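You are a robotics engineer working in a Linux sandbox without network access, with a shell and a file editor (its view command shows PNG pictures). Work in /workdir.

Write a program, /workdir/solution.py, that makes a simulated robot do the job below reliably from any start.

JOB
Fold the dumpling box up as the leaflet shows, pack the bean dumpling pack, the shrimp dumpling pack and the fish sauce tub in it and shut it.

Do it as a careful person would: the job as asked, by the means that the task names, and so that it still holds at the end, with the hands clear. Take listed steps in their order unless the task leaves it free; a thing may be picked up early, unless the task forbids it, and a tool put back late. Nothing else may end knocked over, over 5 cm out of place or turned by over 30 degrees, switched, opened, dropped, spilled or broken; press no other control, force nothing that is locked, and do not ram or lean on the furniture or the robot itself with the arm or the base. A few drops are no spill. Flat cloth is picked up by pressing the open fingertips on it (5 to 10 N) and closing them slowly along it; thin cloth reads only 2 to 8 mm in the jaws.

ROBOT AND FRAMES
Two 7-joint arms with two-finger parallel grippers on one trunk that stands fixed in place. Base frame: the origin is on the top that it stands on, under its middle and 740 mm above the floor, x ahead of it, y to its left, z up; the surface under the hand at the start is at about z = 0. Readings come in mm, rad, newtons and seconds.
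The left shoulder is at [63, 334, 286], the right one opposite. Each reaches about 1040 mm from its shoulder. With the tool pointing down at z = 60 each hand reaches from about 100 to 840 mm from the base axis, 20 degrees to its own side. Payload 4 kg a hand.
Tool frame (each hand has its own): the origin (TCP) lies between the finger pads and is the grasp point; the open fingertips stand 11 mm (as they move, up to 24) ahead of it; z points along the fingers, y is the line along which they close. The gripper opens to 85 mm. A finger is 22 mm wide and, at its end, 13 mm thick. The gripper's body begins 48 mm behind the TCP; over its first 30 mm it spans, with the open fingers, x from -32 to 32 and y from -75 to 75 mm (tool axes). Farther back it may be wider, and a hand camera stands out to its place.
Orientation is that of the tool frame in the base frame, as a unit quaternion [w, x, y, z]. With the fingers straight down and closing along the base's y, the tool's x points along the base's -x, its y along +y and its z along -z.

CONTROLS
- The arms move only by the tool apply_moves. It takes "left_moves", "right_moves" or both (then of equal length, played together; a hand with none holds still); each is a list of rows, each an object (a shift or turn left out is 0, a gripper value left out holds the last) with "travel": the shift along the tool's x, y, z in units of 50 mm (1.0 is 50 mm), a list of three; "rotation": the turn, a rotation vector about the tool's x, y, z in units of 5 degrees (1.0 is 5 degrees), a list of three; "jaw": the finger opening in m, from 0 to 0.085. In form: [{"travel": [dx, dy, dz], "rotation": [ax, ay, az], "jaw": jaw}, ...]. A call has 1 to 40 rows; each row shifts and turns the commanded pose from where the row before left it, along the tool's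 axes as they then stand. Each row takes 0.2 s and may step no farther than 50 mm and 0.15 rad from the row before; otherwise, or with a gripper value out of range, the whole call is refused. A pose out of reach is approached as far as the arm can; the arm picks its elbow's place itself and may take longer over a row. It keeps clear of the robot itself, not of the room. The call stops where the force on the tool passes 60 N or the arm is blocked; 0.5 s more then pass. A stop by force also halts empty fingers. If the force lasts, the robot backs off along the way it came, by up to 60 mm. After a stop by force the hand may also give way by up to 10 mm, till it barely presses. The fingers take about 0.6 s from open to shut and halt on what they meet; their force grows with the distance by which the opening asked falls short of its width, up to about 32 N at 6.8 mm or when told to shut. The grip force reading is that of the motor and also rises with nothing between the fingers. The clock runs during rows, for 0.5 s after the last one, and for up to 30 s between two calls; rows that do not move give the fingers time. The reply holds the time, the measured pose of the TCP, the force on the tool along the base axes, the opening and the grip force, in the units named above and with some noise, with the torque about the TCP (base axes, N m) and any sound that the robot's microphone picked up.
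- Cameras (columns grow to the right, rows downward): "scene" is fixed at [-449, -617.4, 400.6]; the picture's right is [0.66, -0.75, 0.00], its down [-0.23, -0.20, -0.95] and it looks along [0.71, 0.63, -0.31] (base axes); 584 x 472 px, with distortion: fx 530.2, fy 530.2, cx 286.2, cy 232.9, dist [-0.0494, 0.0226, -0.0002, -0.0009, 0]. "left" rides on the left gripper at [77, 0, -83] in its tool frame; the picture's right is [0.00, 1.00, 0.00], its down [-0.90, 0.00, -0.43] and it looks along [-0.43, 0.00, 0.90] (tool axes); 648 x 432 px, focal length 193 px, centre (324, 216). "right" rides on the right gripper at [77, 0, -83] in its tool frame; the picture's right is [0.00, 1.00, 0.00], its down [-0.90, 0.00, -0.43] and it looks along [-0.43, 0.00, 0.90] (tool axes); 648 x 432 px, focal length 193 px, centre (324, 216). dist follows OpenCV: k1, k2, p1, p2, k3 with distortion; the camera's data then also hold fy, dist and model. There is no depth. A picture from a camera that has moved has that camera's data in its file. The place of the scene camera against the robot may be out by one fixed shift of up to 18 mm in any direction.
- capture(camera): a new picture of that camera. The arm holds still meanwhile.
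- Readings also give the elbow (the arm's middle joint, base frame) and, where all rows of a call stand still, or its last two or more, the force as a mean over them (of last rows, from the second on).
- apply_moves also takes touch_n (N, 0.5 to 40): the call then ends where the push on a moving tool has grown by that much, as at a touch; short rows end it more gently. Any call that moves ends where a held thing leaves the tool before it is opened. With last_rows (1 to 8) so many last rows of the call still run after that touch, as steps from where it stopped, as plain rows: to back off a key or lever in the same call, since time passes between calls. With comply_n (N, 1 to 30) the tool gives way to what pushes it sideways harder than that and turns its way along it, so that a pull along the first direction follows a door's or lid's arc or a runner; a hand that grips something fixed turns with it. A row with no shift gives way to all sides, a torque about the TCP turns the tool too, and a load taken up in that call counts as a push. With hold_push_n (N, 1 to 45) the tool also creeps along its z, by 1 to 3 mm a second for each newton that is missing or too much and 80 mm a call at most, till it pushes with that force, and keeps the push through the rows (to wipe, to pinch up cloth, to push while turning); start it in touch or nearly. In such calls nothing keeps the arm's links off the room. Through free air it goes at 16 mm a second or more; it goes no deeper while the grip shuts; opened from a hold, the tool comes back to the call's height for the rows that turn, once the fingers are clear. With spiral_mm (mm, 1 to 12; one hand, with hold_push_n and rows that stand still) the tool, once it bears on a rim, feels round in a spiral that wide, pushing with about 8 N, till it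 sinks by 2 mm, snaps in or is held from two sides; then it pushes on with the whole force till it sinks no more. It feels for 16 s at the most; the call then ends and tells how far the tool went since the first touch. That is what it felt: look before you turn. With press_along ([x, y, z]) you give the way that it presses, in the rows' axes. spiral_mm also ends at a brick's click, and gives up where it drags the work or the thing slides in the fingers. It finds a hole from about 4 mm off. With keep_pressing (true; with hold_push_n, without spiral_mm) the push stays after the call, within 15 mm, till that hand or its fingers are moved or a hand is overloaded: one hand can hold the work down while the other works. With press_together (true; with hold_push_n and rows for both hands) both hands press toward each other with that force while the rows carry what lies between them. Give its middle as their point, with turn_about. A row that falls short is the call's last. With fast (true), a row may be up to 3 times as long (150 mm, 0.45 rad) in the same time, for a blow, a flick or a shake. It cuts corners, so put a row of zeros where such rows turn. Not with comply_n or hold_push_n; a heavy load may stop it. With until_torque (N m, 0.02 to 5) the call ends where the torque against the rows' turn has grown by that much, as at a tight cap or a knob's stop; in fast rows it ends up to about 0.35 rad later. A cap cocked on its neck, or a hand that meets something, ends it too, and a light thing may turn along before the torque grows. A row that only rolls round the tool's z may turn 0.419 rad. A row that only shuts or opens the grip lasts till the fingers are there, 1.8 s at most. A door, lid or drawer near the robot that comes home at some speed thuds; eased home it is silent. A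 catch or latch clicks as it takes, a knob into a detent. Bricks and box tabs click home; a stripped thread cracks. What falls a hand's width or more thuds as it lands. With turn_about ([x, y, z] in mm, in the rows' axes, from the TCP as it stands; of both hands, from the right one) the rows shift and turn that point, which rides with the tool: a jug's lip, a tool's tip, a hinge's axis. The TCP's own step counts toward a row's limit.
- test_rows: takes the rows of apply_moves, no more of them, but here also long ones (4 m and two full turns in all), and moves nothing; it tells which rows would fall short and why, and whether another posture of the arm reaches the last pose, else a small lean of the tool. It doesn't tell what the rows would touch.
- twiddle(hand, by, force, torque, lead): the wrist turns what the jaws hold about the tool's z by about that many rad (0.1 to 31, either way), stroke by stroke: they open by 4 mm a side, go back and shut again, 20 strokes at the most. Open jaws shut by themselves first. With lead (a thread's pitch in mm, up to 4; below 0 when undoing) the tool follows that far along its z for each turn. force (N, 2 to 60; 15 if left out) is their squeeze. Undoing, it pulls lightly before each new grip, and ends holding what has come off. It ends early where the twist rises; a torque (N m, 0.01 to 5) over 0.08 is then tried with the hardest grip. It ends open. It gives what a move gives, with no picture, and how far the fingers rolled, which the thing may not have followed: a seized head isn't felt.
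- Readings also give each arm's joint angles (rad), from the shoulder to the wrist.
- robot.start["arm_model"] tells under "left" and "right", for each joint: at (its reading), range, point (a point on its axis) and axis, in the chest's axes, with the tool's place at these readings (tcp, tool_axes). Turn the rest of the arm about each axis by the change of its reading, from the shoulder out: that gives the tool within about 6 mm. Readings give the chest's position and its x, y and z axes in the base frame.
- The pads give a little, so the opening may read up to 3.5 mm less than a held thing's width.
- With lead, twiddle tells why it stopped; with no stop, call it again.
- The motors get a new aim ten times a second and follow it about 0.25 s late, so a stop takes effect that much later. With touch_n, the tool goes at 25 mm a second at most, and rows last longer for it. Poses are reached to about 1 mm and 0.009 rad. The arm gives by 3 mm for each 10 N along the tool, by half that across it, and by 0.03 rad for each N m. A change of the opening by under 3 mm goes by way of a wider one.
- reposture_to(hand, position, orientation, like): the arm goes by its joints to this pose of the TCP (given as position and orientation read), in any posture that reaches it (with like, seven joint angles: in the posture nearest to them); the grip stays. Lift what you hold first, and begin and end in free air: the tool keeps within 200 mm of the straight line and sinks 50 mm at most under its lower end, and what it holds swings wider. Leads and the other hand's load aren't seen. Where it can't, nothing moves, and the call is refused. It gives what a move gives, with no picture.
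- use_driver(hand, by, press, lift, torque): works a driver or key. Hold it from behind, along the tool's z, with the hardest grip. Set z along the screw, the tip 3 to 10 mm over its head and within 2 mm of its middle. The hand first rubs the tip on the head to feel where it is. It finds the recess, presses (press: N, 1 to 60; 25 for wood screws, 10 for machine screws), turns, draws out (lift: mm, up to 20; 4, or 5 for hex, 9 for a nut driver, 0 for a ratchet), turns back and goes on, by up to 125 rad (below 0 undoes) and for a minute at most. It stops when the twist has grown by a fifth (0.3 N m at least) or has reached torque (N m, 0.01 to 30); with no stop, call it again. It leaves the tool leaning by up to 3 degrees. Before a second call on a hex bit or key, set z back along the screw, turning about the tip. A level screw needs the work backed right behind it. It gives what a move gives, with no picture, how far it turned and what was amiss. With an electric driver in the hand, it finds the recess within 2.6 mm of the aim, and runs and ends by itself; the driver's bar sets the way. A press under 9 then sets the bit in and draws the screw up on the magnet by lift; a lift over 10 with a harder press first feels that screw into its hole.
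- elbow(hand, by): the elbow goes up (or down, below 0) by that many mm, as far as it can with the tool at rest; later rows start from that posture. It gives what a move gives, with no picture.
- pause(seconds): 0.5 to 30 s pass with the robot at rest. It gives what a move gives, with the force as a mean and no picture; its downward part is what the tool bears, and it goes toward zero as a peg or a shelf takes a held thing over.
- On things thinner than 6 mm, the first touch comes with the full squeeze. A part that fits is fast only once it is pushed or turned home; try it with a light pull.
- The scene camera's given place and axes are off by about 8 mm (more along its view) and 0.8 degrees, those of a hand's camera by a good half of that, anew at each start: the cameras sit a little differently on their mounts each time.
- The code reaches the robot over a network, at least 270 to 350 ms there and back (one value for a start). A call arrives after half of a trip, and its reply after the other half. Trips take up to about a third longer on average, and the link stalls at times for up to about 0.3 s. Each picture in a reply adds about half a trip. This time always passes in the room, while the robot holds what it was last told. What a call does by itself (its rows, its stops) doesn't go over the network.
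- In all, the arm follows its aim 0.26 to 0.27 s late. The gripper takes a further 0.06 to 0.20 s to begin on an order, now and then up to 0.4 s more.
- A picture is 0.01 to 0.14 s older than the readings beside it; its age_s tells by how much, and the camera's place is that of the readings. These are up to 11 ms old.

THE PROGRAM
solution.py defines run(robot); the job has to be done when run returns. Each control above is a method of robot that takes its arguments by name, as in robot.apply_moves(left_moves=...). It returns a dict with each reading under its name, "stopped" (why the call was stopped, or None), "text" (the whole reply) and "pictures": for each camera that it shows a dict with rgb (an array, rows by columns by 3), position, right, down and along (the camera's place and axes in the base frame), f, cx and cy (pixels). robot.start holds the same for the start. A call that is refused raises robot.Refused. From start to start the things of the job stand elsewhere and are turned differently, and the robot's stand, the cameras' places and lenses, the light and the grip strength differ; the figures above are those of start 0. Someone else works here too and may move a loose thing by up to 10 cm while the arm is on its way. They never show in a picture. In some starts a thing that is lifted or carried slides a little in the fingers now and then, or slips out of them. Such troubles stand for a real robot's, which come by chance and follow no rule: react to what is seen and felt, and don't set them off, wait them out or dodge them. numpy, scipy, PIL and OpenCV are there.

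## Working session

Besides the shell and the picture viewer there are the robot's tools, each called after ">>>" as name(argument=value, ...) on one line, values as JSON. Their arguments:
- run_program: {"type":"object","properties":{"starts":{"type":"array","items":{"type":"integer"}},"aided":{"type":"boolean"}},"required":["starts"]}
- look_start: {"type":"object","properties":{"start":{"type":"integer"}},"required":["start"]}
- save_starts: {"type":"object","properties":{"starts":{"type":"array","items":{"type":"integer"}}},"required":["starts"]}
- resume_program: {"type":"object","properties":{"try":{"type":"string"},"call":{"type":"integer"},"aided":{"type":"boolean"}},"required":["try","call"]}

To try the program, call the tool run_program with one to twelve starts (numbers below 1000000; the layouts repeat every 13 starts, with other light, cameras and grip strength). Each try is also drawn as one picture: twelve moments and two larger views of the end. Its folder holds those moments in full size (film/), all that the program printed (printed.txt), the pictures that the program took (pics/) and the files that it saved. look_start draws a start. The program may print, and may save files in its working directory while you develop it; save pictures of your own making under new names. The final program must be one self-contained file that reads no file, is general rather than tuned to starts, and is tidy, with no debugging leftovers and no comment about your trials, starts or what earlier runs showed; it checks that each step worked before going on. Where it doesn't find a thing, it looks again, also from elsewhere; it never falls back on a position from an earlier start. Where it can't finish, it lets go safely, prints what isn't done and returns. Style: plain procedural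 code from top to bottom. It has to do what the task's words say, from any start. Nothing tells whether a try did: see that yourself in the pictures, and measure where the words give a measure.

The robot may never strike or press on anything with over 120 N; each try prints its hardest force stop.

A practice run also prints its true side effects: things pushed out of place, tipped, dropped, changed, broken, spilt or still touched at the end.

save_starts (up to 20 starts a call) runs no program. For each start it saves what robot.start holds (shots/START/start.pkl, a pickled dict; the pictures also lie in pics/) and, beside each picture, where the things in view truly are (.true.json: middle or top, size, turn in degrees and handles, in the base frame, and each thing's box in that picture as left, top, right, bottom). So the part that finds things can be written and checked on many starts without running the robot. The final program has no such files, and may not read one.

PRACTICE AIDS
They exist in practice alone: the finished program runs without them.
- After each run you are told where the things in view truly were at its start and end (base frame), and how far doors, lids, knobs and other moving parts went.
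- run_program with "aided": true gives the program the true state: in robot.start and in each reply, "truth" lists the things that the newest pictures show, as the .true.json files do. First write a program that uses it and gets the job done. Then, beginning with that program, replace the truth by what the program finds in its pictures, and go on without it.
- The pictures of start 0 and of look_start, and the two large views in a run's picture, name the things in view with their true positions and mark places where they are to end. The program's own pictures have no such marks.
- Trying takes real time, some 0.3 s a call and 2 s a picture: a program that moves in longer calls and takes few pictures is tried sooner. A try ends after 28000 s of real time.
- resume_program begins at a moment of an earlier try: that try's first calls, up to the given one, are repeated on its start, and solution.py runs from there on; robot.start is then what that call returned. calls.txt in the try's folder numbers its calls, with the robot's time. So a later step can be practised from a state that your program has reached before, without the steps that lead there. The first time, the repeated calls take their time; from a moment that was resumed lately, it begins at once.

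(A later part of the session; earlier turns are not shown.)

```bash
cd /workdir; ls; ls runs | tail -20; wc -l src/*.py; cat dev/lg.sh dev/sl.sh
```

```text
dev
pics
runs
shots
solution.py
src
start0
tmp
044_start11
044_start2
045_start11
045_start2
046_start11
047_start11
048_start11
049_start11
050_start0
050_start1
050_start10
050_start12
050_start2
050_start3
050_start4
050_start5
050_start6
050_start7
050_start8
050_start9
   58 src/a_head.py
  163 src/b_motion.py
  197 src/c_vision.py
  296 src/d_fold.py
  178 src/e_pack.py
  124 src/f_shut.py
   35 src/y_run.py
   36 src/z_dev.py
 1087 total
#!/bin/bash
# dev/lg.sh RUN from to : log lines between call numbers, compact
awk -v a=$2 -v b=$3 '/^#/{n=substr($1,2)+0} n>=a && n<=b' /workdir/runs/$1*/log.txt | sed -E 's/\. /  /g; s/\.\]/]/g; s/ +/ /g; s/\[ /[/g; s/ \]/]/g; s/ t[0-9]+ [a-z_/]*\/([a-z_]+\/?[a-z_]*) / \1 /' | cut -c1-${4:-190}
#!/bin/bash
# short log for the packing / lid part
awk -v a=$2 -v b=$3 '/^#/{n=substr($1,2)+0} n>=a && n<=b' /workdir/runs/$1*/log.txt | sed -E 's/(lbe|lfe|liw|low|lwt|rbe|rfe|riw|row|rwt)=[0-9]+ //g; s/(bw|fw)=(89|90|91) //g; s/\. /  /g; s/\.\]/]/g; s/ +/ /g; s/\[ /[/g; s/ \]/]/g; s/ t[0-9]+ [a-z_/]*\/([a-z_]+) / \1 /; s/; the commanded pose.*//; s/np.float64//g; s/([0-9]\.[0-9]{2})[0-9]+/\1/g' | cut -c1-${4:-230}
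```

```bash
cd /workdir; cat src/a_head.py src/b_motion.py
```

```text
"""Folds the dumpling box, packs it and shuts it.

The wall behind the table serves as a third hand: the box is folded against it.
Lengths are in mm and angles in degrees. A hand's pose is [x, y, z, spin, lean x, lean y]: spin is the turn about
the upright (0: camera toward -x) and the lean is that of the wrist. Places on the box are (u, v, z), from the
middle of its floor, with u toward the lid and v to the left.
"""
import cv2
import numpy as np
from scipy.ndimage import map_coordinates
from scipy.optimize import least_squares
from scipy.spatial.transform import Rotation

SIGN = {'left': 1, 'right': -1}
OTHER = {'left': 'right', 'right': 'left'}
FORWARD = {'left': 360, 'right': 0}  # the spin at which a hand's camera looks toward the wall
ITEMS = {'bean dumpling pack': (70, 54), 'shrimp dumpling pack': (70, 54), 'fish sauce tub': (44, 44)}
ITEM_HEIGHT = 18
PITCH = 2.0          # the grid on which the table is searched for items
DOWN = np.diag([-1.0, 1.0, -1.0])
SHOULDER = np.array([60.0, 330.0, 286.0])
TIP = 24             # how far the shut fingertips stand ahead of the tool's point

STATE = {}           # the robot, its last reply and the wall's x
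AIM = {}             # each hand's commanded pose
BOX = np.zeros(3)    # the box's x, y and turn
FOLDS = {}           # the angle of each panel that has been folded
PACKED = []          # the items that are in the box
MOUNT = np.zeros(6)  # how the left camera is off its given place and axes


def vec(*values):
    return np.array(values, float)


def sin(angle):
    return np.sin(np.radians(angle))


def cos(angle):
    return np.cos(np.radians(angle))


def turn(angle):
    return np.array([[cos(angle), -sin(angle)], [sin(angle), cos(angle)]])


def rotation(*vector):
    return Rotation.from_rotvec(np.radians(vector)).as_matrix()


def wrap(angle, period=360):
    return (angle + period / 2) % period - period / 2


def require(condition, fault):
    if not condition:
        raise RuntimeError(fault)


# ---------------------------------------------------------------- arms

def axes(pose):
    return rotation(-pose[5], pose[4], 0) @ rotation(0, 0, pose[3]) @ DOWN


def pose_of(position, frame, near_spin):
    up = -frame[:, 2]
    slope = np.hypot(up[0], up[1])
    lean = up[:2] / max(slope, 1e-9) * np.degrees(np.arctan2(slope, up[2]))
    level = rotation(lean[1], -lean[0], 0) @ frame @ DOWN
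    return np.r_[position, near_spin + wrap(np.degrees(np.arctan2(level[1, 0], level[0, 0])) - near_spin), lean]


def backed(pose, distance):
    """The pose drawn back along the fingers."""
    return np.r_[pose[:3] - distance * axes(pose)[:, 2], pose[3:]]


def moved(pose, x=0, y=0, z=0):
    return pose + vec(x, y, z, 0, 0, 0)


def at(u, v, z, spin=0, lean_u=0, lean_v=0, place=BOX):
    """The pose that has the tool's point at this spot of the box, or of another place."""
    return np.r_[place[:2] + turn(place[2]) @ [u, v], z, spin + place[2], turn(place[2]) @ [lean_u, lean_v]]


def tip_length(jaw):
    """The fingertips come forward as the jaws shut."""
    return TIP - 13 * (jaw / 85) ** 2.3


def tip_at(*spot, jaw=0, place=BOX):
    return backed(at(*spot, place=place), tip_length(jaw))


def touching(spot, normal, *attitude):
    """The pose in which the shut fingertips lie on a face of the box that has this outward normal."""
    reach = abs(normal @ axes(vec(0, 0, 0, *attitude))[:, :2]) @ [11, 13]
    return tip_at(*spot + reach * normal, *attitude)


def wrist_from_shoulder(hand, pose):
    """How far the wrist is from the shoulder, and in which direction."""
    x, y, z = backed(pose, 310)[:3] - SHOULDER * [1, SIGN[hand], 1]
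    return np.linalg.norm([x, y, z]), np.degrees(np.arctan2(y, x))


def call(control, **arguments):
    STATE['reply'] = getattr(STATE['robot'], control)(**arguments)
    trace_call(control)  #DEV
    return STATE['reply']


def measured(hand):
    w, x, y, z = STATE['reply'][hand + '_orientation']
    joints = np.degrees(STATE['reply'][hand + '_joint angles'])
    near_spin = AIM[hand][3] if hand in AIM else SIGN[hand] * (180 - joints[6] - joints[0] + joints[2])
    return pose_of(STATE['reply'][hand + '_position'], Rotation.from_quat([x, y, z, w]).as_matrix(), near_spin)


def force(hand):
    return vec(*(STATE['reply'].get(hand + '_mean force') or STATE['reply'][hand + '_wrist_force']))


def gap(hand):
    return STATE['reply'][hand + '_finger_gap']


def row(start, end):
    frame = axes(start)
    return {'travel': (frame.T @ (end[:3] - start[:3]) / 50).tolist(),
            'rotation': (Rotation.from_matrix(frame.T @ axes(end)).as_rotvec(degrees=True) / 5).tolist()}


def in_steps(ways, step, rest):
    """Cuts the hands' ways into equally many short steps, and adds some that stand still."""
    corners = np.stack([np.vstack([AIM[hand], way]) for hand, way in ways.items()], 1)
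    poses = []
    for start, end in zip(corners, corners[1:]):
        length, angle = np.linalg.norm((end - start).reshape(-1, 2, 3), axis=2).max(0)
        poses += list(np.linspace(start, end, 1 + int(np.ceil(max(length / step, angle / 8, 1))))[1:])
    return np.array(poses + poses[-1:] * rest)


def move(ways, jaw=None, step=40, rest=2, **options):
    """Takes one hand or both along their ways. Gives False where a touch that was asked for ended the move."""
    poses = in_steps(ways, step, rest)
    check_way(ways, poses, jaw)  #DEV
    while len(poses):
        rows = {}
        for hand, way in zip(ways, poses[:40].transpose(1, 0, 2)):
            rows[hand + '_moves'] = [row(start, end) for start, end in zip([AIM[hand], *way], way)]
            if jaw is not None:
                rows[hand + '_moves'][0]['jaw'] = jaw / 1000
        reply = call('apply_moves', **rows, **options)
        if not reply['stopped'] and 'out of reach' not in reply['text']:
            AIM.update(zip(ways, poses[:40][-1]))
            poses = poses[40:]
            continue
        AIM.update({hand: measured(hand) for hand in ways})
        if 'held thing' not in str(reply['stopped']):
            require(reply['stopped'] and options, 'an arm could not go its way')
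            return False
        nearest = np.argmin(np.linalg.norm(poses[:40] - [AIM[hand] for hand in ways], axis=(1, 2)))
        poses = in_steps(dict(zip(ways, poses[nearest:].transpose(1, 0, 2))), step, 0)
    for hand in ways:
        if rest > 1 and np.linalg.norm(force(hand)) < 1.5:
            AIM[hand] = moved(AIM[hand], *0.4 * (measured(hand) - AIM[hand])[:3])
    return True


def go(hand, way, **options):
    return move({hand: way}, **options)


def shift(hand, x=0, y=0, z=0, **options):
    return go(hand, moved(AIM[hand], x, y, z), **options)


def grip(hand, jaw):
    go(hand, AIM[hand], jaw=jaw, rest=4)


def take_posture(hand, pose):
    """Goes to the pose with the elbow up and the wrist's roll at the pose's spin."""
    heading = wrist_from_shoulder(hand, pose)[1]
    like = np.radians([-SIGN[hand] * heading, 23, 0, 103, 0, 52, 180 - SIGN[hand] * (pose[3] - heading)])
    x, y, z, w = Rotation.from_matrix(axes(pose)).as_quat()
    reply = call('reposture_to', hand=hand, position=pose[:3].tolist(), orientation=[w, x, y, z], like=like.tolist())
    require(not reply['stopped'], 'an arm could not take its working posture')
    AIM[hand] = pose


def bear(hand, direction, newtons, first=0, most=10):
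    """Goes on in that direction till the hand pushes with about that force, and gives the force."""
    direction = vec(*direction)
    stiffness = 3.0 if direction[2] else 1.7
    step, gone = first, 0
    for _ in range(6):
        shift(hand, *direction * step, step=5, rest=3)
        gone += step
        push = -force(hand) @ direction
        if abs(push - newtons) < 0.5 + 0.2 * newtons or gone >= most:
            break
        step = min(np.clip((newtons - push) / stiffness, -4, 4) + 0.7 * (push < 0.8), most - gone)
    return push


def press(hand, pose, newtons):
    """Sets the fingertips on the card and presses it to the table."""
    go(hand, moved(pose, z=14))
    go(hand, pose, step=6, rest=0)
    require(bear(hand, (0, 0, -1), newtons, newtons / 3, 14) > newtons / 3, 'the fingers found nothing to press on')


def look(hand='left'):
    reply = STATE['robot'].capture(camera=hand)
    trace_picture(reply)  #DEV
    return make_view(reply['pictures'][hand], hand)
```

```bash
cd /workdir; cat src/d_fold.py
```

```text
# ---------------------------------------------------------------- getting ready

def get_ready():
    """Brings both hands up into their working posture."""
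    for hand, y in (('right', -160), ('left', 150)):
        AIM[hand] = measured(hand)
        go(hand, np.r_[300, min(AIM[hand][1], y), 310, AIM[hand][3:]], jaw=85)
    take_posture('right', vec(270, -330, 320, -180, 0, 0))
    take_posture('left', vec(280, 150, 280, 180, 0, 0))


def find_blank():
    """Looks at the blank from three sides, which also tells how the camera sits on its mount."""
    faces = box_faces(FOLDS)
    for height in (230, 270):
        views = []
        for x, y, spin in ((250, 190, 180), (230, 130, 90), (290, 200, 0)):
            go('left', vec(x, y, height, spin, 0, 0))
            views.append(look())
        guess = search(views[0], faces, vec(150, 190, 0), (144, 144, 60), (16, 16, 10))
        BOX[:], share = fit(views, faces, fit(views[:1], faces, guess)[0], calibrate=True)
        trace('blank', BOX, share, MOUNT)  #DEV
        if share > 0.6:
            return
        MOUNT[:] = 0
    raise RuntimeError('the blank was not found')


def feel_wall():
    go('left', vec(350, 190, 210, 0, -25, 0), jaw=0)
    require(not shift('left', x=200, step=10, touch_n=3), 'no wall was found behind the table')
    pose = measured('left')
    STATE['wall'] = (pose[:3] + axes(pose) @ [-11, 0, TIP])[0]
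    trace('wall', STATE['wall'])  #DEV
    go('left', vec(330, 190, 230, 0, -10, 0), jaw=85)


def find_box(pose):
    """Updates the box's place from that pose of the left hand, or from nearby, and gives the view."""
    for offset in ((0, 0, 0), (0, 20, 30), (-20, -20, 50)):
        go('left', moved(pose, *offset), jaw=85)
        view = look()
        place = spot_box(view, BOX)
        trace('box', place)  #DEV
        if place is not None:
            BOX[:] = place
            return view
    raise RuntimeError('the box was lost from sight')


def look_at_blank():
    return find_box(vec(STATE['wall'] - 190, 360, 240, 270, 0, 0))


def look_at_box():
    return find_box(vec(STATE['wall'] - 135, BOX[1] + 60, 240, 270, 0, 0))


def drag_blank():
    """Slides the blank square to the wall: first away from the leaflet, then till it nearly touches the wall."""
    goal = vec(STATE['wall'] - 152, 275)
    for attempt in range(7):
        look_at_blank()
        miss = goal - at(150, 0, 0)[:2]
        if abs(miss[0]) < 5 + attempt and abs(miss[1]) < 12 and abs(BOX[2]) < 2 + attempt:
            return
        go('left', vec(STATE['wall'] - 190, 480, 240, 270, 0, 0))
        go('right', [at(150, -20, AIM['right'][2], -180), at(150, 0, 100, -180)], jaw=85)
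        press('right', at(150, 0, 13, -180), 14)
        end = np.r_[goal + np.clip(0.15 * miss, -3, 3), AIM['right'][2], -180 - np.clip(BOX[2], -8, 8), 0, 0]
        go('right', [np.r_[min(AIM['right'][0], end[0]), end[1:]], end], step=20)
        shift('right', z=30)
        go('right', vec(STATE['wall'] - 250, 140, 150, -180, 0, 0))
    raise RuntimeError('the blank could not be brought to the wall')


# ---------------------------------------------------------------- folding the tray

def lift_flap(hand, crease, out, length, spin, lean, last):
    """Folds a flat flap up to the last angle.

    The finger's side first carries the flap's edge up by friction, which leaves it a little open. Then the finger goes
    under it and sweeps it over.
    """
    inward = np.r_[-turn(BOX[2]) @ out, 0]
    edge, table = 0, abs(12 * sin(lean))

    def on_arc(angle, push=0, rise=0, radius=length):
        u, v = crease + vec(*out) * (radius * cos(angle) + 11 + edge - push)
        return tip_at(u, v, table + radius * sin(angle) + rise, spin, -out[1] * lean, out[0] * lean)

    go(hand, on_arc(0, -7, 50), jaw=0)
    for _ in range(3):
        go(hand, on_arc(0, -7, 10))
        go(hand, on_arc(0, -7), step=5, rest=0)
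        bear(hand, (0, 0, -1), 2.5, 0.5, 8)
        table += AIM[hand][2] - on_arc(0)[2]
        go(hand, on_arc(0), step=4, rest=0)
        bear(hand, inward, 7.5, 3.5)
        edge -= (measured(hand) - on_arc(0))[:3] @ inward
        go(hand, [on_arc(angle, 4.5) for angle in range(0, 31, 5)], step=6, rest=3)
        carried = -force(hand) @ inward > 3
        go(hand, on_arc(30, -15), step=10, rest=0)
        if carried:
            break
        edge = 0
    go(hand, [on_arc(0, -8, 1), on_arc(8, 3, -0.11 * length)], step=10, rest=0)
    go(hand, [on_arc(angle, 3, -0.135 * length) for angle in range(10, 65, 5)], step=6, rest=0)
    go(hand, [on_arc(angle, 0, 1, 0.75 * length) for angle in np.linspace(80, last, 9)], step=8)
    back = [on_arc(angle, 0, 4, 0.75 * length) for angle in np.linspace(last - 15, 90, 4)]
    go(hand, back + [on_arc(90, -15, 40)], step=15, rest=0)


def crease_back_ear(side):
    """Lays a back ear right over, so that it stays upright, while the other hand holds the back wall down."""
    for _ in range(3):
        if side == 'right':
            go('right', at(70, -150, 90, -270, -15))
            go('left', at(110, 60, 100, 180, 20, 10), jaw=0)
            press('left', tip_at(92, 40, 6, 180, 20, 10), 20)
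            lift_flap('right', (80, -83.3), (0, -1), 48, -270, -15, 180)
            shift('left', z=70)
        else:
            go('left', at(95, 150, 100, 270, 20))
            go('right', at(85, -35, 110, -270, 0, -8), jaw=0)
            press('right', tip_at(85, -30, 3, -270, 0, -8), 20)
            lift_flap('left', (76, 83.3), (0, 1), 48, 270, -20, 180)
            shift('right', z=90)
        shift('left', z=60, rest=0)
        go('right', at(40, -150, 150, -225))
        FOLDS[side + ' back ear'] = 90
        view = look_at_blank()
        if panel_angle(view if side == 'left' else look(side), side + ' back ear', range(0, 91, 15)) > 50:
            return
        drag_blank()
    raise RuntimeError(f'the {side} back ear would not stay up')


def crease_back_ears():
    crease_back_ear('right')
    crease_back_ear('left')


def raise_back_wall():
    """Turns the back wall up by its right ear and sets it against the wall, where the left hand holds the box down."""
    for _ in range(3):
        go('right', [at(90, -70, 120, -180, 15), at(106, -80, 76, -180, 24)], jaw=30)
        go('right', at(91, -82.5, 33, -180, 27))
        grip('right', 0)
        if gap('right') > 1:
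            break
        go('right', backed(AIM['right'], 100), jaw=30)
        look_at_blank()
    require(gap('right') > 1, 'the right back ear could not be gripped')
    go('left', vec(STATE['wall'] - 160, 500, 240, 270, 0, 0))
    start, way = BOX.copy(), []
    for angle in np.linspace(5, 90, 18):
        x = min(STATE['wall'] - 64 + angle / 10 - 235 * cos(angle), start[0] + 4 * angle)
        BOX[:] = x, np.interp(angle, [5, 50], [start[1], 305]), np.interp(angle, [0, 40], [start[2], 0])
        u, z = turn(angle) @ [37.5, 32] + [53.5, 1 + angle / 60]
        way.append(at(u, -82.5, z, -180, 27 - angle))
    go('right', way, step=10)
    FOLDS['back wall'] = 90
    look_at_box()
    go('left', [at(-70, 110, 200, 360, 0, 15), tip_at(-10, 30, 90, 360, -5, 26)], jaw=0)
    press('left', tip_at(-10, 12, 7, 360, -5, 26), 6)
    grip('right', 25)
    go('right', [at(5, -88, 100, -180, -50), at(-90, -130, 150, -180, -15)], step=25)
    floor = backed(AIM['left'], -TIP)[2] - 2.5
    go('left', [tip_at(-10, 12, floor, 360, -7, 13), tip_at(10, 12, floor, 360, -7, 13)], step=8)
    BOX[0] = STATE['wall'] - 54


def front_wall_pose(hand, u=-54.5, v=55, z=52, lean=8):
    return at(u, SIGN[hand] * v, z, SIGN[hand] * 270, -1.5, SIGN[hand] * lean)


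def raise_front_wall():
    """Folds the front wall past upright. By it the right hand takes the box to where both arms reach it well."""
    bear('left', (0, 0, -1), 18, 3)
    go('right', at(-140, -62, 130, 0, 0, -15))
    lift_flap('right', (-53.5, -62), (-1, 0), 68, 0, 22, 124)
    go('right', [at(-120, -110, 150, 0, 0, -10), at(-120, -110, 150, -270, 0, -10), front_wall_pose('right', -70, 88, 125, 20)], jaw=60)
    go('right', front_wall_pose('right', -70, 62, 57, 20))
    go('right', front_wall_pose('right', -54.5, 62, 58, 20), jaw=0, step=4, rest=4)
    require(gap('right') > 1, 'the front wall did not come up')
    bear('left', (0, 0, -1), 3, -4)
    leftward = 345 + 1.1 * (500 - STATE['wall']) - BOX[1]
    move({hand: moved(AIM[hand], y=leftward) for hand in SIGN}, step=12)
    BOX[1] += leftward
    bear('right', (1, 0, 0), 7, 3, 16)
    go('left', backed(AIM['left'], 130))
    FOLDS['front wall'] = 90
    look_at_box()


def turn_front_ear(hand):
    """Sweeps a front ear right round with the open jaws and pinches it to the front wall; it then stays turned in."""
    go(hand, front_wall_pose(hand, -105, 115, 120), jaw=40)
    go(hand, front_wall_pose(hand, -105, 115))
    go(hand, [front_wall_pose(hand, u, v) for u, v in ((-85, 115), (-65, 110), (-54.5, 97), (-54.5, 57))], step=12)
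    grip(hand, 0)
    require(gap(hand) > 3.5, f'the {hand} front ear did not turn in')
    go(hand, front_wall_pose(hand, -50.5, 57))
    FOLDS[hand + ' front ear'] = 100


def hold_front_wall(hand):
    go(hand, [at(-100, SIGN[hand] * 160, 130, spin) for spin in (AIM[hand][3], SIGN[hand] * 270)]
       + [front_wall_pose(hand, v=65, z=120)], jaw=30)
    go(hand, front_wall_pose(hand))
    grip(hand, 0)
    require(gap(hand) > 1, 'the front wall could not be gripped')
    go(hand, front_wall_pose(hand, -50.5))


def let_go(hand):
    shift(hand, x=-3.5, rest=0)
    grip(hand, 40)
    go(hand, backed(AIM[hand], 75))


def raise_side_wall(hand):
    """The other hand tips the box, so that a finger gets under the side strip and can sweep it upright."""
    s, holder, spin = SIGN[hand], OTHER[hand], FORWARD[hand]
    level = AIM[holder]

    def tipped(angle):
        v, z = turn(angle) @ [85.5 + s * (level[1] - BOX[1]), level[2]]
        return vec(level[0] - 3, BOX[1] + s * (v - 85.5), z, level[3], level[4], level[5] - s * angle)

    def under(angle, back=0):
        lean, radius = np.interp(angle, [50, 88], [26, 18]), np.interp(angle, [40, 88], [100, 122])
        u = np.interp(angle, [45, 88], [-39.5, -35.5]) - 11 * cos(lean) - back
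        return tip_at(u, s * (99.5 + radius * cos(angle)), radius * sin(angle) - 20.5 - 11 * sin(lean),
                      spin, -lean, np.interp(angle, [40, 75], [8 * (s > 0), 0]))

    go(hand, [at(-100, s * 160, 130, AIM[hand][3]), at(-100, s * 160, 130, spin)], jaw=0)
    go(holder, [tipped(0), tipped(5), tipped(10)], step=8, rest=1)
    go(hand, [under(35, 35), under(19, 25)])
    go(hand, under(19), step=10, rest=1)
    move({hand: [under(25), under(31)], holder: [tipped(5), tipped(0)]}, step=8, rest=1)
    go(holder, level, rest=1)
    go(hand, [under(angle) for angle in range(40, 89, 8)], step=14, rest=1)


def roll_inner_wall(hand):
    """Rolls the strip over the ears and down inside, and presses on its top till the tabs click into the floor."""
    s, spin = SIGN[hand], FORWARD[hand]

    def astride(inner_pad, z, jaw):
        return tip_at(3, s * (inner_pad + jaw / 2), z, spin, -18, jaw=jaw)

    go(hand, [astride(85, 108, 0), astride(65, 97, 0), astride(45, 78, 0)], step=10, rest=1)
    for pad, z, jaw in ((39, 76, 35), (37, 76, 72), (39, 56, 70), (45, 44, 46), (57, 30, 34), (68, 26, 20), (80, 26, 4)):
        go(hand, astride(pad, z, jaw), jaw=jaw, step=6)
    rolled = gap(hand) > 5
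    go(hand, astride(80, 8, 4), step=4, rest=1)
    clicks = STATE['reply']['text'].count('click')
    grip(hand, 30)
    shift(hand, z=90)
    if not rolled:
        return False
    go(hand, tip_at(0, s * 83, 90, spin, -12), jaw=0, rest=4)
    for u, z in ((0, 76), (0, 71), (0, 69), (0, 67), (0, 65), (0, 63)):
        if clicks < 2:
            go(hand, tip_at(u, s * 83, z, spin, -12), step=4)
            clicks += STATE['reply']['text'].count('click')
    go(hand, tip_at(-10, s * 83, 110, spin, -12), rest=0)
    trace('clicks', clicks)  #DEV
    return clicks >= 2


def fold_side(hand):
    raise_side_wall(hand)
    require(roll_inner_wall(hand), f'the {hand} side wall did not lock')
    FOLDS.update({hand + ' wall': 90, hand + ' inner wall': 180, hand + ' front ear': 90})


def fold_front_ears():
    turn_front_ear('left')
    let_go('right')
    turn_front_ear('right')
    let_go('right')


def fold_sides():
    fold_side('right')
    hold_front_wall('right')
    let_go('left')
    look_at_box()
    fold_side('left')
    let_go('right')
    look_at_box()
```

```bash
cd /workdir; cat src/c_vision.py src/y_run.py src/z_dev.py
```

```text
# ---------------------------------------------------------------- shapes

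def rectangle(u0, u1, v0, v1):
    return [(u0, v0), (u1, v0), (u1, v1), (u0, v1)]


def blank_panels():
    """The flat blank: for each panel its parent, a point on its crease, the way outward from it and its outline."""
    panels = {'floor': (None, (0, 0), (1, 0), rectangle(-53.5, 53.5, -85.5, 85.5)),
              'front wall': ('floor', (-53.5, 0), (-1, 0), rectangle(-121.5, -53.5, -83.3, 83.3)),
              'back wall': ('floor', (53.5, 0), (1, 0), rectangle(53.5, 121.5, -83.3, 83.3)),
              'lid': ('back wall', (121.5, 0), (1, 0), rectangle(121.5, 226, -77.5, 77.5)),
              'tuck flap': ('lid', (226, 0), (1, 0), [(226, -72.5), (271, -72.5), (283, -67), (288, -55),
                                                      (288, 55), (283, 67), (271, 72.5), (226, 72.5)])}
    ear = [(55, 83.3), (119.5, 83.3), (118.5, 104), (103, 131.5), (55, 131.5)]
    wing = [(123.5, 77.5), (131, 98), (146, 119), (167, 137.5), (199.5, 137.5), (221.5, 77.5)]
    inner = [(-51, 156), (51, 156), (48, 225.5), (-48, 225.5)]
    for side, s in SIGN.items():
        for name, parent, crease, outline in (('front ear', 'front wall', 83.3, np.multiply(ear, [-1, 1])),
                                              ('back ear', 'back wall', 83.3, ear), ('wing', 'lid', 77.5, wing),
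                                              ('wall', 'floor', 85.5, rectangle(-53.5, 53.5, 85.5, 156)),
                                              ('inner wall', side + ' wall', 156, inner)):
            panels[f'{side} {name}'] = (parent, (0, s * crease), (0, s), np.multiply(outline, [1, s]))
    return panels


def box_faces(folds):
    """The panels in space, in the box's frame, with the given ones folded up."""
    frames, faces = {None: (np.eye(3), vec(0, 0, 1.5))}, []
    for name, (parent, crease, out, outline) in blank_panels().items():
        axes, origin = frames[parent]
        bend = rotation(*(folds.get(name, 0) * vec(out[1], -out[0], 0)))
        crease = vec(*crease, 0)
        axes, origin = frames[name] = axes @ bend, origin + axes @ (crease - bend @ crease)
        faces.append(np.c_[outline, np.zeros(len(outline))] @ axes.T + origin)
    return faces


def placed(points, place):
    return np.c_[points[:, :2] @ turn(place[2]).T + place[:2], points[:, 2]]


# ---------------------------------------------------------------- pictures

def make_view(picture, hand):
    """Sorts a picture's pixels by colour, with the grey of the table and the wall as white point."""
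    rgb = cv2.GaussianBlur(picture['rgb'].astype(np.float32), (0, 0), 0.7) + 6
    r, g, b = np.log(rgb).transpose(2, 0, 1)
    warm, leafy = r - b, g - (r + b) / 2
    bright = rgb.min(2) > np.percentile(rgb.min(2), 45)
    grey = bright & (warm <= np.percentile(warm[bright], 70))
    warm, leafy = warm - np.median(warm[grey]), leafy - np.median(leafy[grey])
    light = rgb.mean(2) / np.median(rgb.mean(2)[grey])
    lit = light > 0.22
    yellow, scarlet = lit & (warm > 0.8) & (leafy > 0.25), lit & (warm > 0.7) & (leafy < -0.3)
    green = (light > 0.08) & (leafy > 0.2) & ~yellow
    card = (light > 0.17) & (warm > 0.24) & (warm < 1.1) & (abs(leafy) < 0.16)
    return {'origin': np.array(picture['position'], float), 'f': picture['f'], 'centre': vec(picture['cx'], picture['cy']),
            'axes': np.array([picture['right'], picture['down'], picture['along']], float),
            'mount': MOUNT if hand == 'left' else np.zeros(6), 'light': light, 'card': card, 'green': green,
            'plain': (light > 0.42) & ~(card | green | yellow | scarlet), 'bean dumpling pack': yellow, 'shrimp dumpling pack': scarlet}


def project(view, points, mount=None):
    mount = view['mount'] if mount is None else mount
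    ray = ((points - view['origin']) @ view['axes'].T - mount[:3]) @ rotation(*mount[3:])
    return view['centre'] + view['f'] * ray[..., :2] / np.maximum(ray[..., 2:], 5)


def sample(image, pixels):
    return map_coordinates(image.astype(np.float32), [pixels[..., 1], pixels[..., 0]], order=1)


def from_above(view, image, xs, ys, z):
    """The image as it lies on the level plane at height z, with x along the rows' index and y along the columns'."""
    return sample(image, project(view, np.stack(np.broadcast_arrays(xs[:, None], ys, z), -1)))


def silhouette(view, faces, place, scale=1):
    canvas = np.zeros(np.array(view['card'].shape) // scale, np.uint8)
    pixels = (project(view, placed(np.vstack(faces), place)) + 0.5) / scale - 0.5
    for corners in np.split(np.round(8 * pixels).astype(np.int32), np.cumsum([len(face) for face in faces])[:-1]):
        cv2.fillConvexPoly(canvas, corners, 1, shift=3)
    return canvas


def search(view, faces, guess, reach, step):
    """Tries a grid of places and gives the one whose silhouette best covers the card."""
    votes = view['card'].astype(np.float32) - view['plain']
    votes = cv2.resize(votes, None, fx=0.25, fy=0.25, interpolation=cv2.INTER_AREA)
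    grid = np.meshgrid(*(np.arange(-r, r + 1, s) for r, s in zip(reach, step)))
    places = np.stack(grid, -1).reshape(-1, 3) + guess
    return max(places, key=lambda place: cv2.sumElems(votes * silhouette(view, faces, place, 4))[0])


def outline_points(view, faces, place):
    """Points on the faces' edges that lie on the silhouette, where the picture's colours are clear."""
    points = np.vstack([np.linspace(a, b, 2 + int(np.linalg.norm(b - a) / 4))
                        for face in faces for a, b in zip(face, np.roll(face, 1, 0))])
    pixels = project(view, placed(points, place))
    shape = cv2.morphologyEx(silhouette(view, faces, place), cv2.MORPH_CLOSE, np.ones((5, 5)))
    clear = cv2.erode((view['light'] > 0.3).astype(np.uint8), np.ones((5, 5)), borderValue=0)
    return points[(sample(cv2.distanceTransform(shape, cv2.DIST_L2, 3), pixels) < 1.6) & (sample(clear, pixels) > 0.5)]


def fit(views, faces, place, calibrate=False):
    """Lays the outline on the card's edge. Gives the place and the share of the outline that was found."""
    masks = [cv2.morphologyEx(view['card'].astype(np.uint8), cv2.MORPH_CLOSE, np.ones((3, 3))) for view in views]
    gaps = [cv2.distanceTransform(1 - mask, cv2.DIST_L2, 5) - cv2.distanceTransform(mask, cv2.DIST_L2, 5) + mask - 0.5
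            for mask in masks]
    guess = np.r_[place, 0, MOUNT[:6 * calibrate]]
    for slack in (4, 1.5, 0.7):
        points = [outline_points(view, faces, guess[:3]) for view in views]
        if sum(map(len, points)) < 20:
            return guess[:3], 0

        def misses(p):
            mount = p[4:] if calibrate else None
            return np.concatenate([sample(gap, project(view, placed(on, p), mount)) - p[3]
                                   for view, gap, on in zip(views, gaps, points)])

        def costs(p):
            return np.r_[slack * np.arctan(misses(p) / slack), 6 * p[3], p[4:7] / 3, p[7:] * 3]

        guess = least_squares(costs, guess, jac=lambda p: slopes(costs, p), max_nfev=25).x
    if calibrate:
        MOUNT[:] = guess[4:]
    return guess[:3], np.mean(abs(misses(guess)) < 1.5)


def slopes(function, at_values):
    steps = 0.1 * np.eye(len(at_values))
    return np.transpose([(function(at_values + step) - function(at_values - step)) / 0.2 for step in steps])


def spot_box(view, guess, reach=(112, 112, 30)):
    """The box's place as folded so far, or None. It is searched for more widely where it isn't at the guess."""
    faces = box_faces(FOLDS)
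    place, share = fit([view], faces, guess)
    if share < 0.75:
        wide = search(view, faces, guess, reach, (16, 16, 10))
        place, share = max((place, share), fit([view], faces, wide), key=lambda found: found[1])
    return place if share > 0.5 else None


def panel_angle(view, name, angles):
    """The angle of that panel with which the box's silhouette fits the picture best."""
    votes = view['card'].astype(np.float32) - view['plain']
    scores = [np.sum(votes * silhouette(view, box_faces({**FOLDS, name: angle}), BOX)) for angle in angles]
    trace('angle', name, angles[np.argmax(scores)], np.array(scores) - max(scores))  #DEV
    return angles[np.argmax(scores)]


def spot_pack(view, name, xs, ys, z):
    """A pack is told by the colour of the band across its middle, which has green wrapper on either side."""
    band = (from_above(view, view[name], xs, ys, z - 3) > 0.5).astype(np.uint8)
    ends = np.array([(u, v, z - 3) for u in (-28, -23, 23, 28) for v in range(-18, 19, 6)])
    best, best_share = None, 0.6
    for contour in cv2.findContours(cv2.morphologyEx(band, cv2.MORPH_CLOSE, np.ones((7, 7))), cv2.RETR_EXTERNAL, cv2.CHAIN_APPROX_NONE)[0]:
        (j, i), size, angle = cv2.minAreaRect(contour)
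        place = vec(xs[0] + PITCH * i, ys[0] + PITCH * j, 90 * (size[1] > size[0]) - angle)
        share = sample(view['green'], project(view, placed(ends, place))).mean()
        if 18 < PITCH * min(size) < 44 and 40 < PITCH * max(size) < 72 and share > best_share:
            best, best_share = place, share
    trace(name, best, best_share)  #DEV
    return best


def spot_tub(view, xs, ys, z):
    """The tub's lid is a bright, lettered disc with a darker ring all round it."""
    light, radius = from_above(view, view['light'], xs, ys, z), ITEMS['fish sauce tub'][0] / 2

    def circle(r):
        shifts = [np.float32([[1, 0, -r * sin(angle) / PITCH], [0, 1, -r * cos(angle) / PITCH]]) for angle in range(0, 360, 20)]
        return np.array([cv2.warpAffine(light, shift, light.shape[::-1]) for shift in shifts])

    rim, ring = circle(radius - 3), circle(radius + 3)
    brightness = np.maximum(np.median(rim, 0), 0.01)
    letters = cv2.blur(light, (11, 11)) / brightness
    drops = np.sort(np.minimum((rim - ring) / brightness, 0.3), 0)
    score = drops[1:].mean(0) * (drops[2] > 0.02) * (np.sort(rim, 0)[2] > 0.75 * brightness)
    score *= (brightness > 0.75) * (letters > 0.5) * (letters < 0.93)
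    i, j = np.unravel_index(np.argmax(score), score.shape)
    trace('tub', xs[i], ys[j], score[i, j], brightness[i, j], letters[i, j], drops[2, i, j])  #DEV
    if score[i, j] < 0.13:
        return None
    peak = np.argwhere(score > 0.85 * score[i, j])
    i, j = peak[np.linalg.norm(peak - [i, j], axis=1) < 4].mean(0)
    return vec(xs[0] + PITCH * i, ys[0] + PITCH * j, 0)


def spot_item(view, name, middle, reach, z=ITEM_HEIGHT):
    """The place of an item whose top is at height z and within that reach of the middle, or None."""
    xs, ys = (np.arange(value - reach - 40, value + reach + 40, PITCH) for value in middle[:2])
    return spot_tub(view, xs, ys, z) if 'tub' in name else spot_pack(view, name, xs, ys, z)


# ---------------------------------------------------------------- the job

def withdraw():
    """Lowers an item that is still held, opens the jaws and draws both hands back."""
    for hand in SIGN:
        try:
            AIM[hand] = measured(hand)
            if gap(hand) > 35 and STATE['reply'][hand + '_grasp_force'] > 15:
                shift(hand, z=20 - AIM[hand][2], step=5, touch_n=3)
            grip(hand, min(gap(hand) + 20, 85))
            go(hand, moved(backed(AIM[hand], 50), z=40), step=10, touch_n=10)
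        except (RuntimeError, STATE['robot'].Refused):
            print(f'The {hand} hand could not be drawn back.')


def run(robot):
    STATE.update(robot=robot, reply=robot.start)
    plan = [('find the blank and bring it to the wall', [get_ready, find_blank, feel_wall, clear_blank, drag_blank]),
            ('raise the back and front walls', [crease_back_ears, raise_back_wall, raise_front_wall, fold_front_ears]),
            ('lock the side walls', [fold_sides]),
            ('pack the three items', [pack_items]),
            ('shut the lid', [crease_wings, crease_tuck_flap, shut_lid])]
    for number, (_, steps) in enumerate(plan):
        try:
            for step in steps:
                mark(step.__name__)  #DEV
                step()
        except (RuntimeError, robot.Refused) as fault:
            print(f'Stopped: {fault}. Not done:', '; '.join(name for name, _ in plan[number:]))
            mark('fault')  #DEV
            withdraw()
            return
    print('The box is folded, packed and shut.')


import pickle, inspect, os
np.set_printoptions(precision=1, suppress=True, linewidth=200)
DEV = {'n': 0, 'truth': {}, 'jaw': {'left': 85, 'right': 85}}
def log(*a): open('log.txt', 'a').write(' '.join(map(str, a)) + '\n')
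def where(): return '/'.join(f.function for f in inspect.stack()[::-1] if f.filename == inspect.stack()[0].filename and f.function not in ('run', 'where', 'trace_call', 'call', 'move', 'go', 'shift', 'trace_picture', 'look', 'check_way', 'do_job', '<module>', '<listcomp>'))
def true_state(r):
    T = {t['name'].replace('dumpling box ', ''): t for t in r.get('truth') or []}
    DEV['truth'].update(T); b = T.get('dumpling box')
    ab = lambda n: ''.join(w[0] for w in n.split())
    return ' '.join('%s=%.0f' % (ab(n), t['now']) for n, t in sorted(T.items()) if abs(t.get('now', 0)) > 1) + (' B%s y%.0f t%.0f' % (np.array(b['centre']), wrap(b['yaw'] + 90), b['tilt']) if b else '')
def note(r): return [l[:110] for l in r['text'].split('\n') if not l.startswith(('left_', 'right_', 'chest', 'clock', 'left joints', 'right joints', 'hardest', 'stops so'))] or ''
def trace_call(control):
    r = STATE['reply']; DEV['n'] += 1; out = []
    for h, p in DEV.pop('moving', {}).items():
        m = measured(h); out.append('| %s %s e%s F%s g%.1f' % (h[0], np.r_[turn(-BOX[2]) @ (m[:2] - BOX[:2]), m[2]], (m - p)[:3], force(h), gap(h)) + (' ELB%s' % vec(*r[h + '_elbow']) if r[h + '_elbow'][0] > STATE.get('wall', 450) - 130 else ''))
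    log('#%d t%.0f' % (DEV['n'], r['clock']), where(), true_state(r), *out, note(r))
def trace_picture(r):
    DEV['n'] += 1; true_state(r); its = [(n[:4], t['centre'], t['yaw'], t.get('tilt')) for t in r.get('truth') or [] for n in [t['name']] if n in ITEMS and 'pack' in where()]
    pickle.dump((r, dict(FOLDS), BOX.copy(), MOUNT.copy(), where()), open('p%03d.pkl' % DEV['n'], 'wb'))
    log('#%d PIC' % DEV['n'], where(), *its)
def check_way(ways, poses, jaw):
    DEV['moving'] = dict(zip(ways, poses[-1]))
    for h, way in zip(ways, poses.transpose(1, 0, 2)):
        d = np.array([wrist_from_shoulder(h, p)[0] for p in way]); x = max(backed(p, 310)[0] for p in way); wall = STATE.get('wall', 450)
        if x > wall - 80 or d.min() < 262 or d.max() > 730: log('WRIST', where(), h, way[-1], 'x %.0f d %.0f..%.0f' % (x, d.min(), d.max()))
def trace(*a): log('  >>', *a)
def mark(name):
    keep = {k: v for k, v in STATE.items() if k not in ('robot', 'reply')}; keep['packed'] = list(PACKED)
    pickle.dump((keep, dict(AIM), BOX.copy(), dict(FOLDS), MOUNT.copy()), open('state_%03d.pkl' % DEV['n'], 'wb')); log('MARK', DEV['n'], name)
def restore(robot, path):
    keep, aim, box, folds, mount = pickle.loads(path)
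    PACKED[:] = keep.pop('packed', [])
    STATE.update(keep, robot=robot, reply=robot.start); AIM.update(aim); BOX[:] = box; FOLDS.update(folds); MOUNT[:] = mount
    if 'left_position' not in robot.start: call('pause', seconds=0.5)
```

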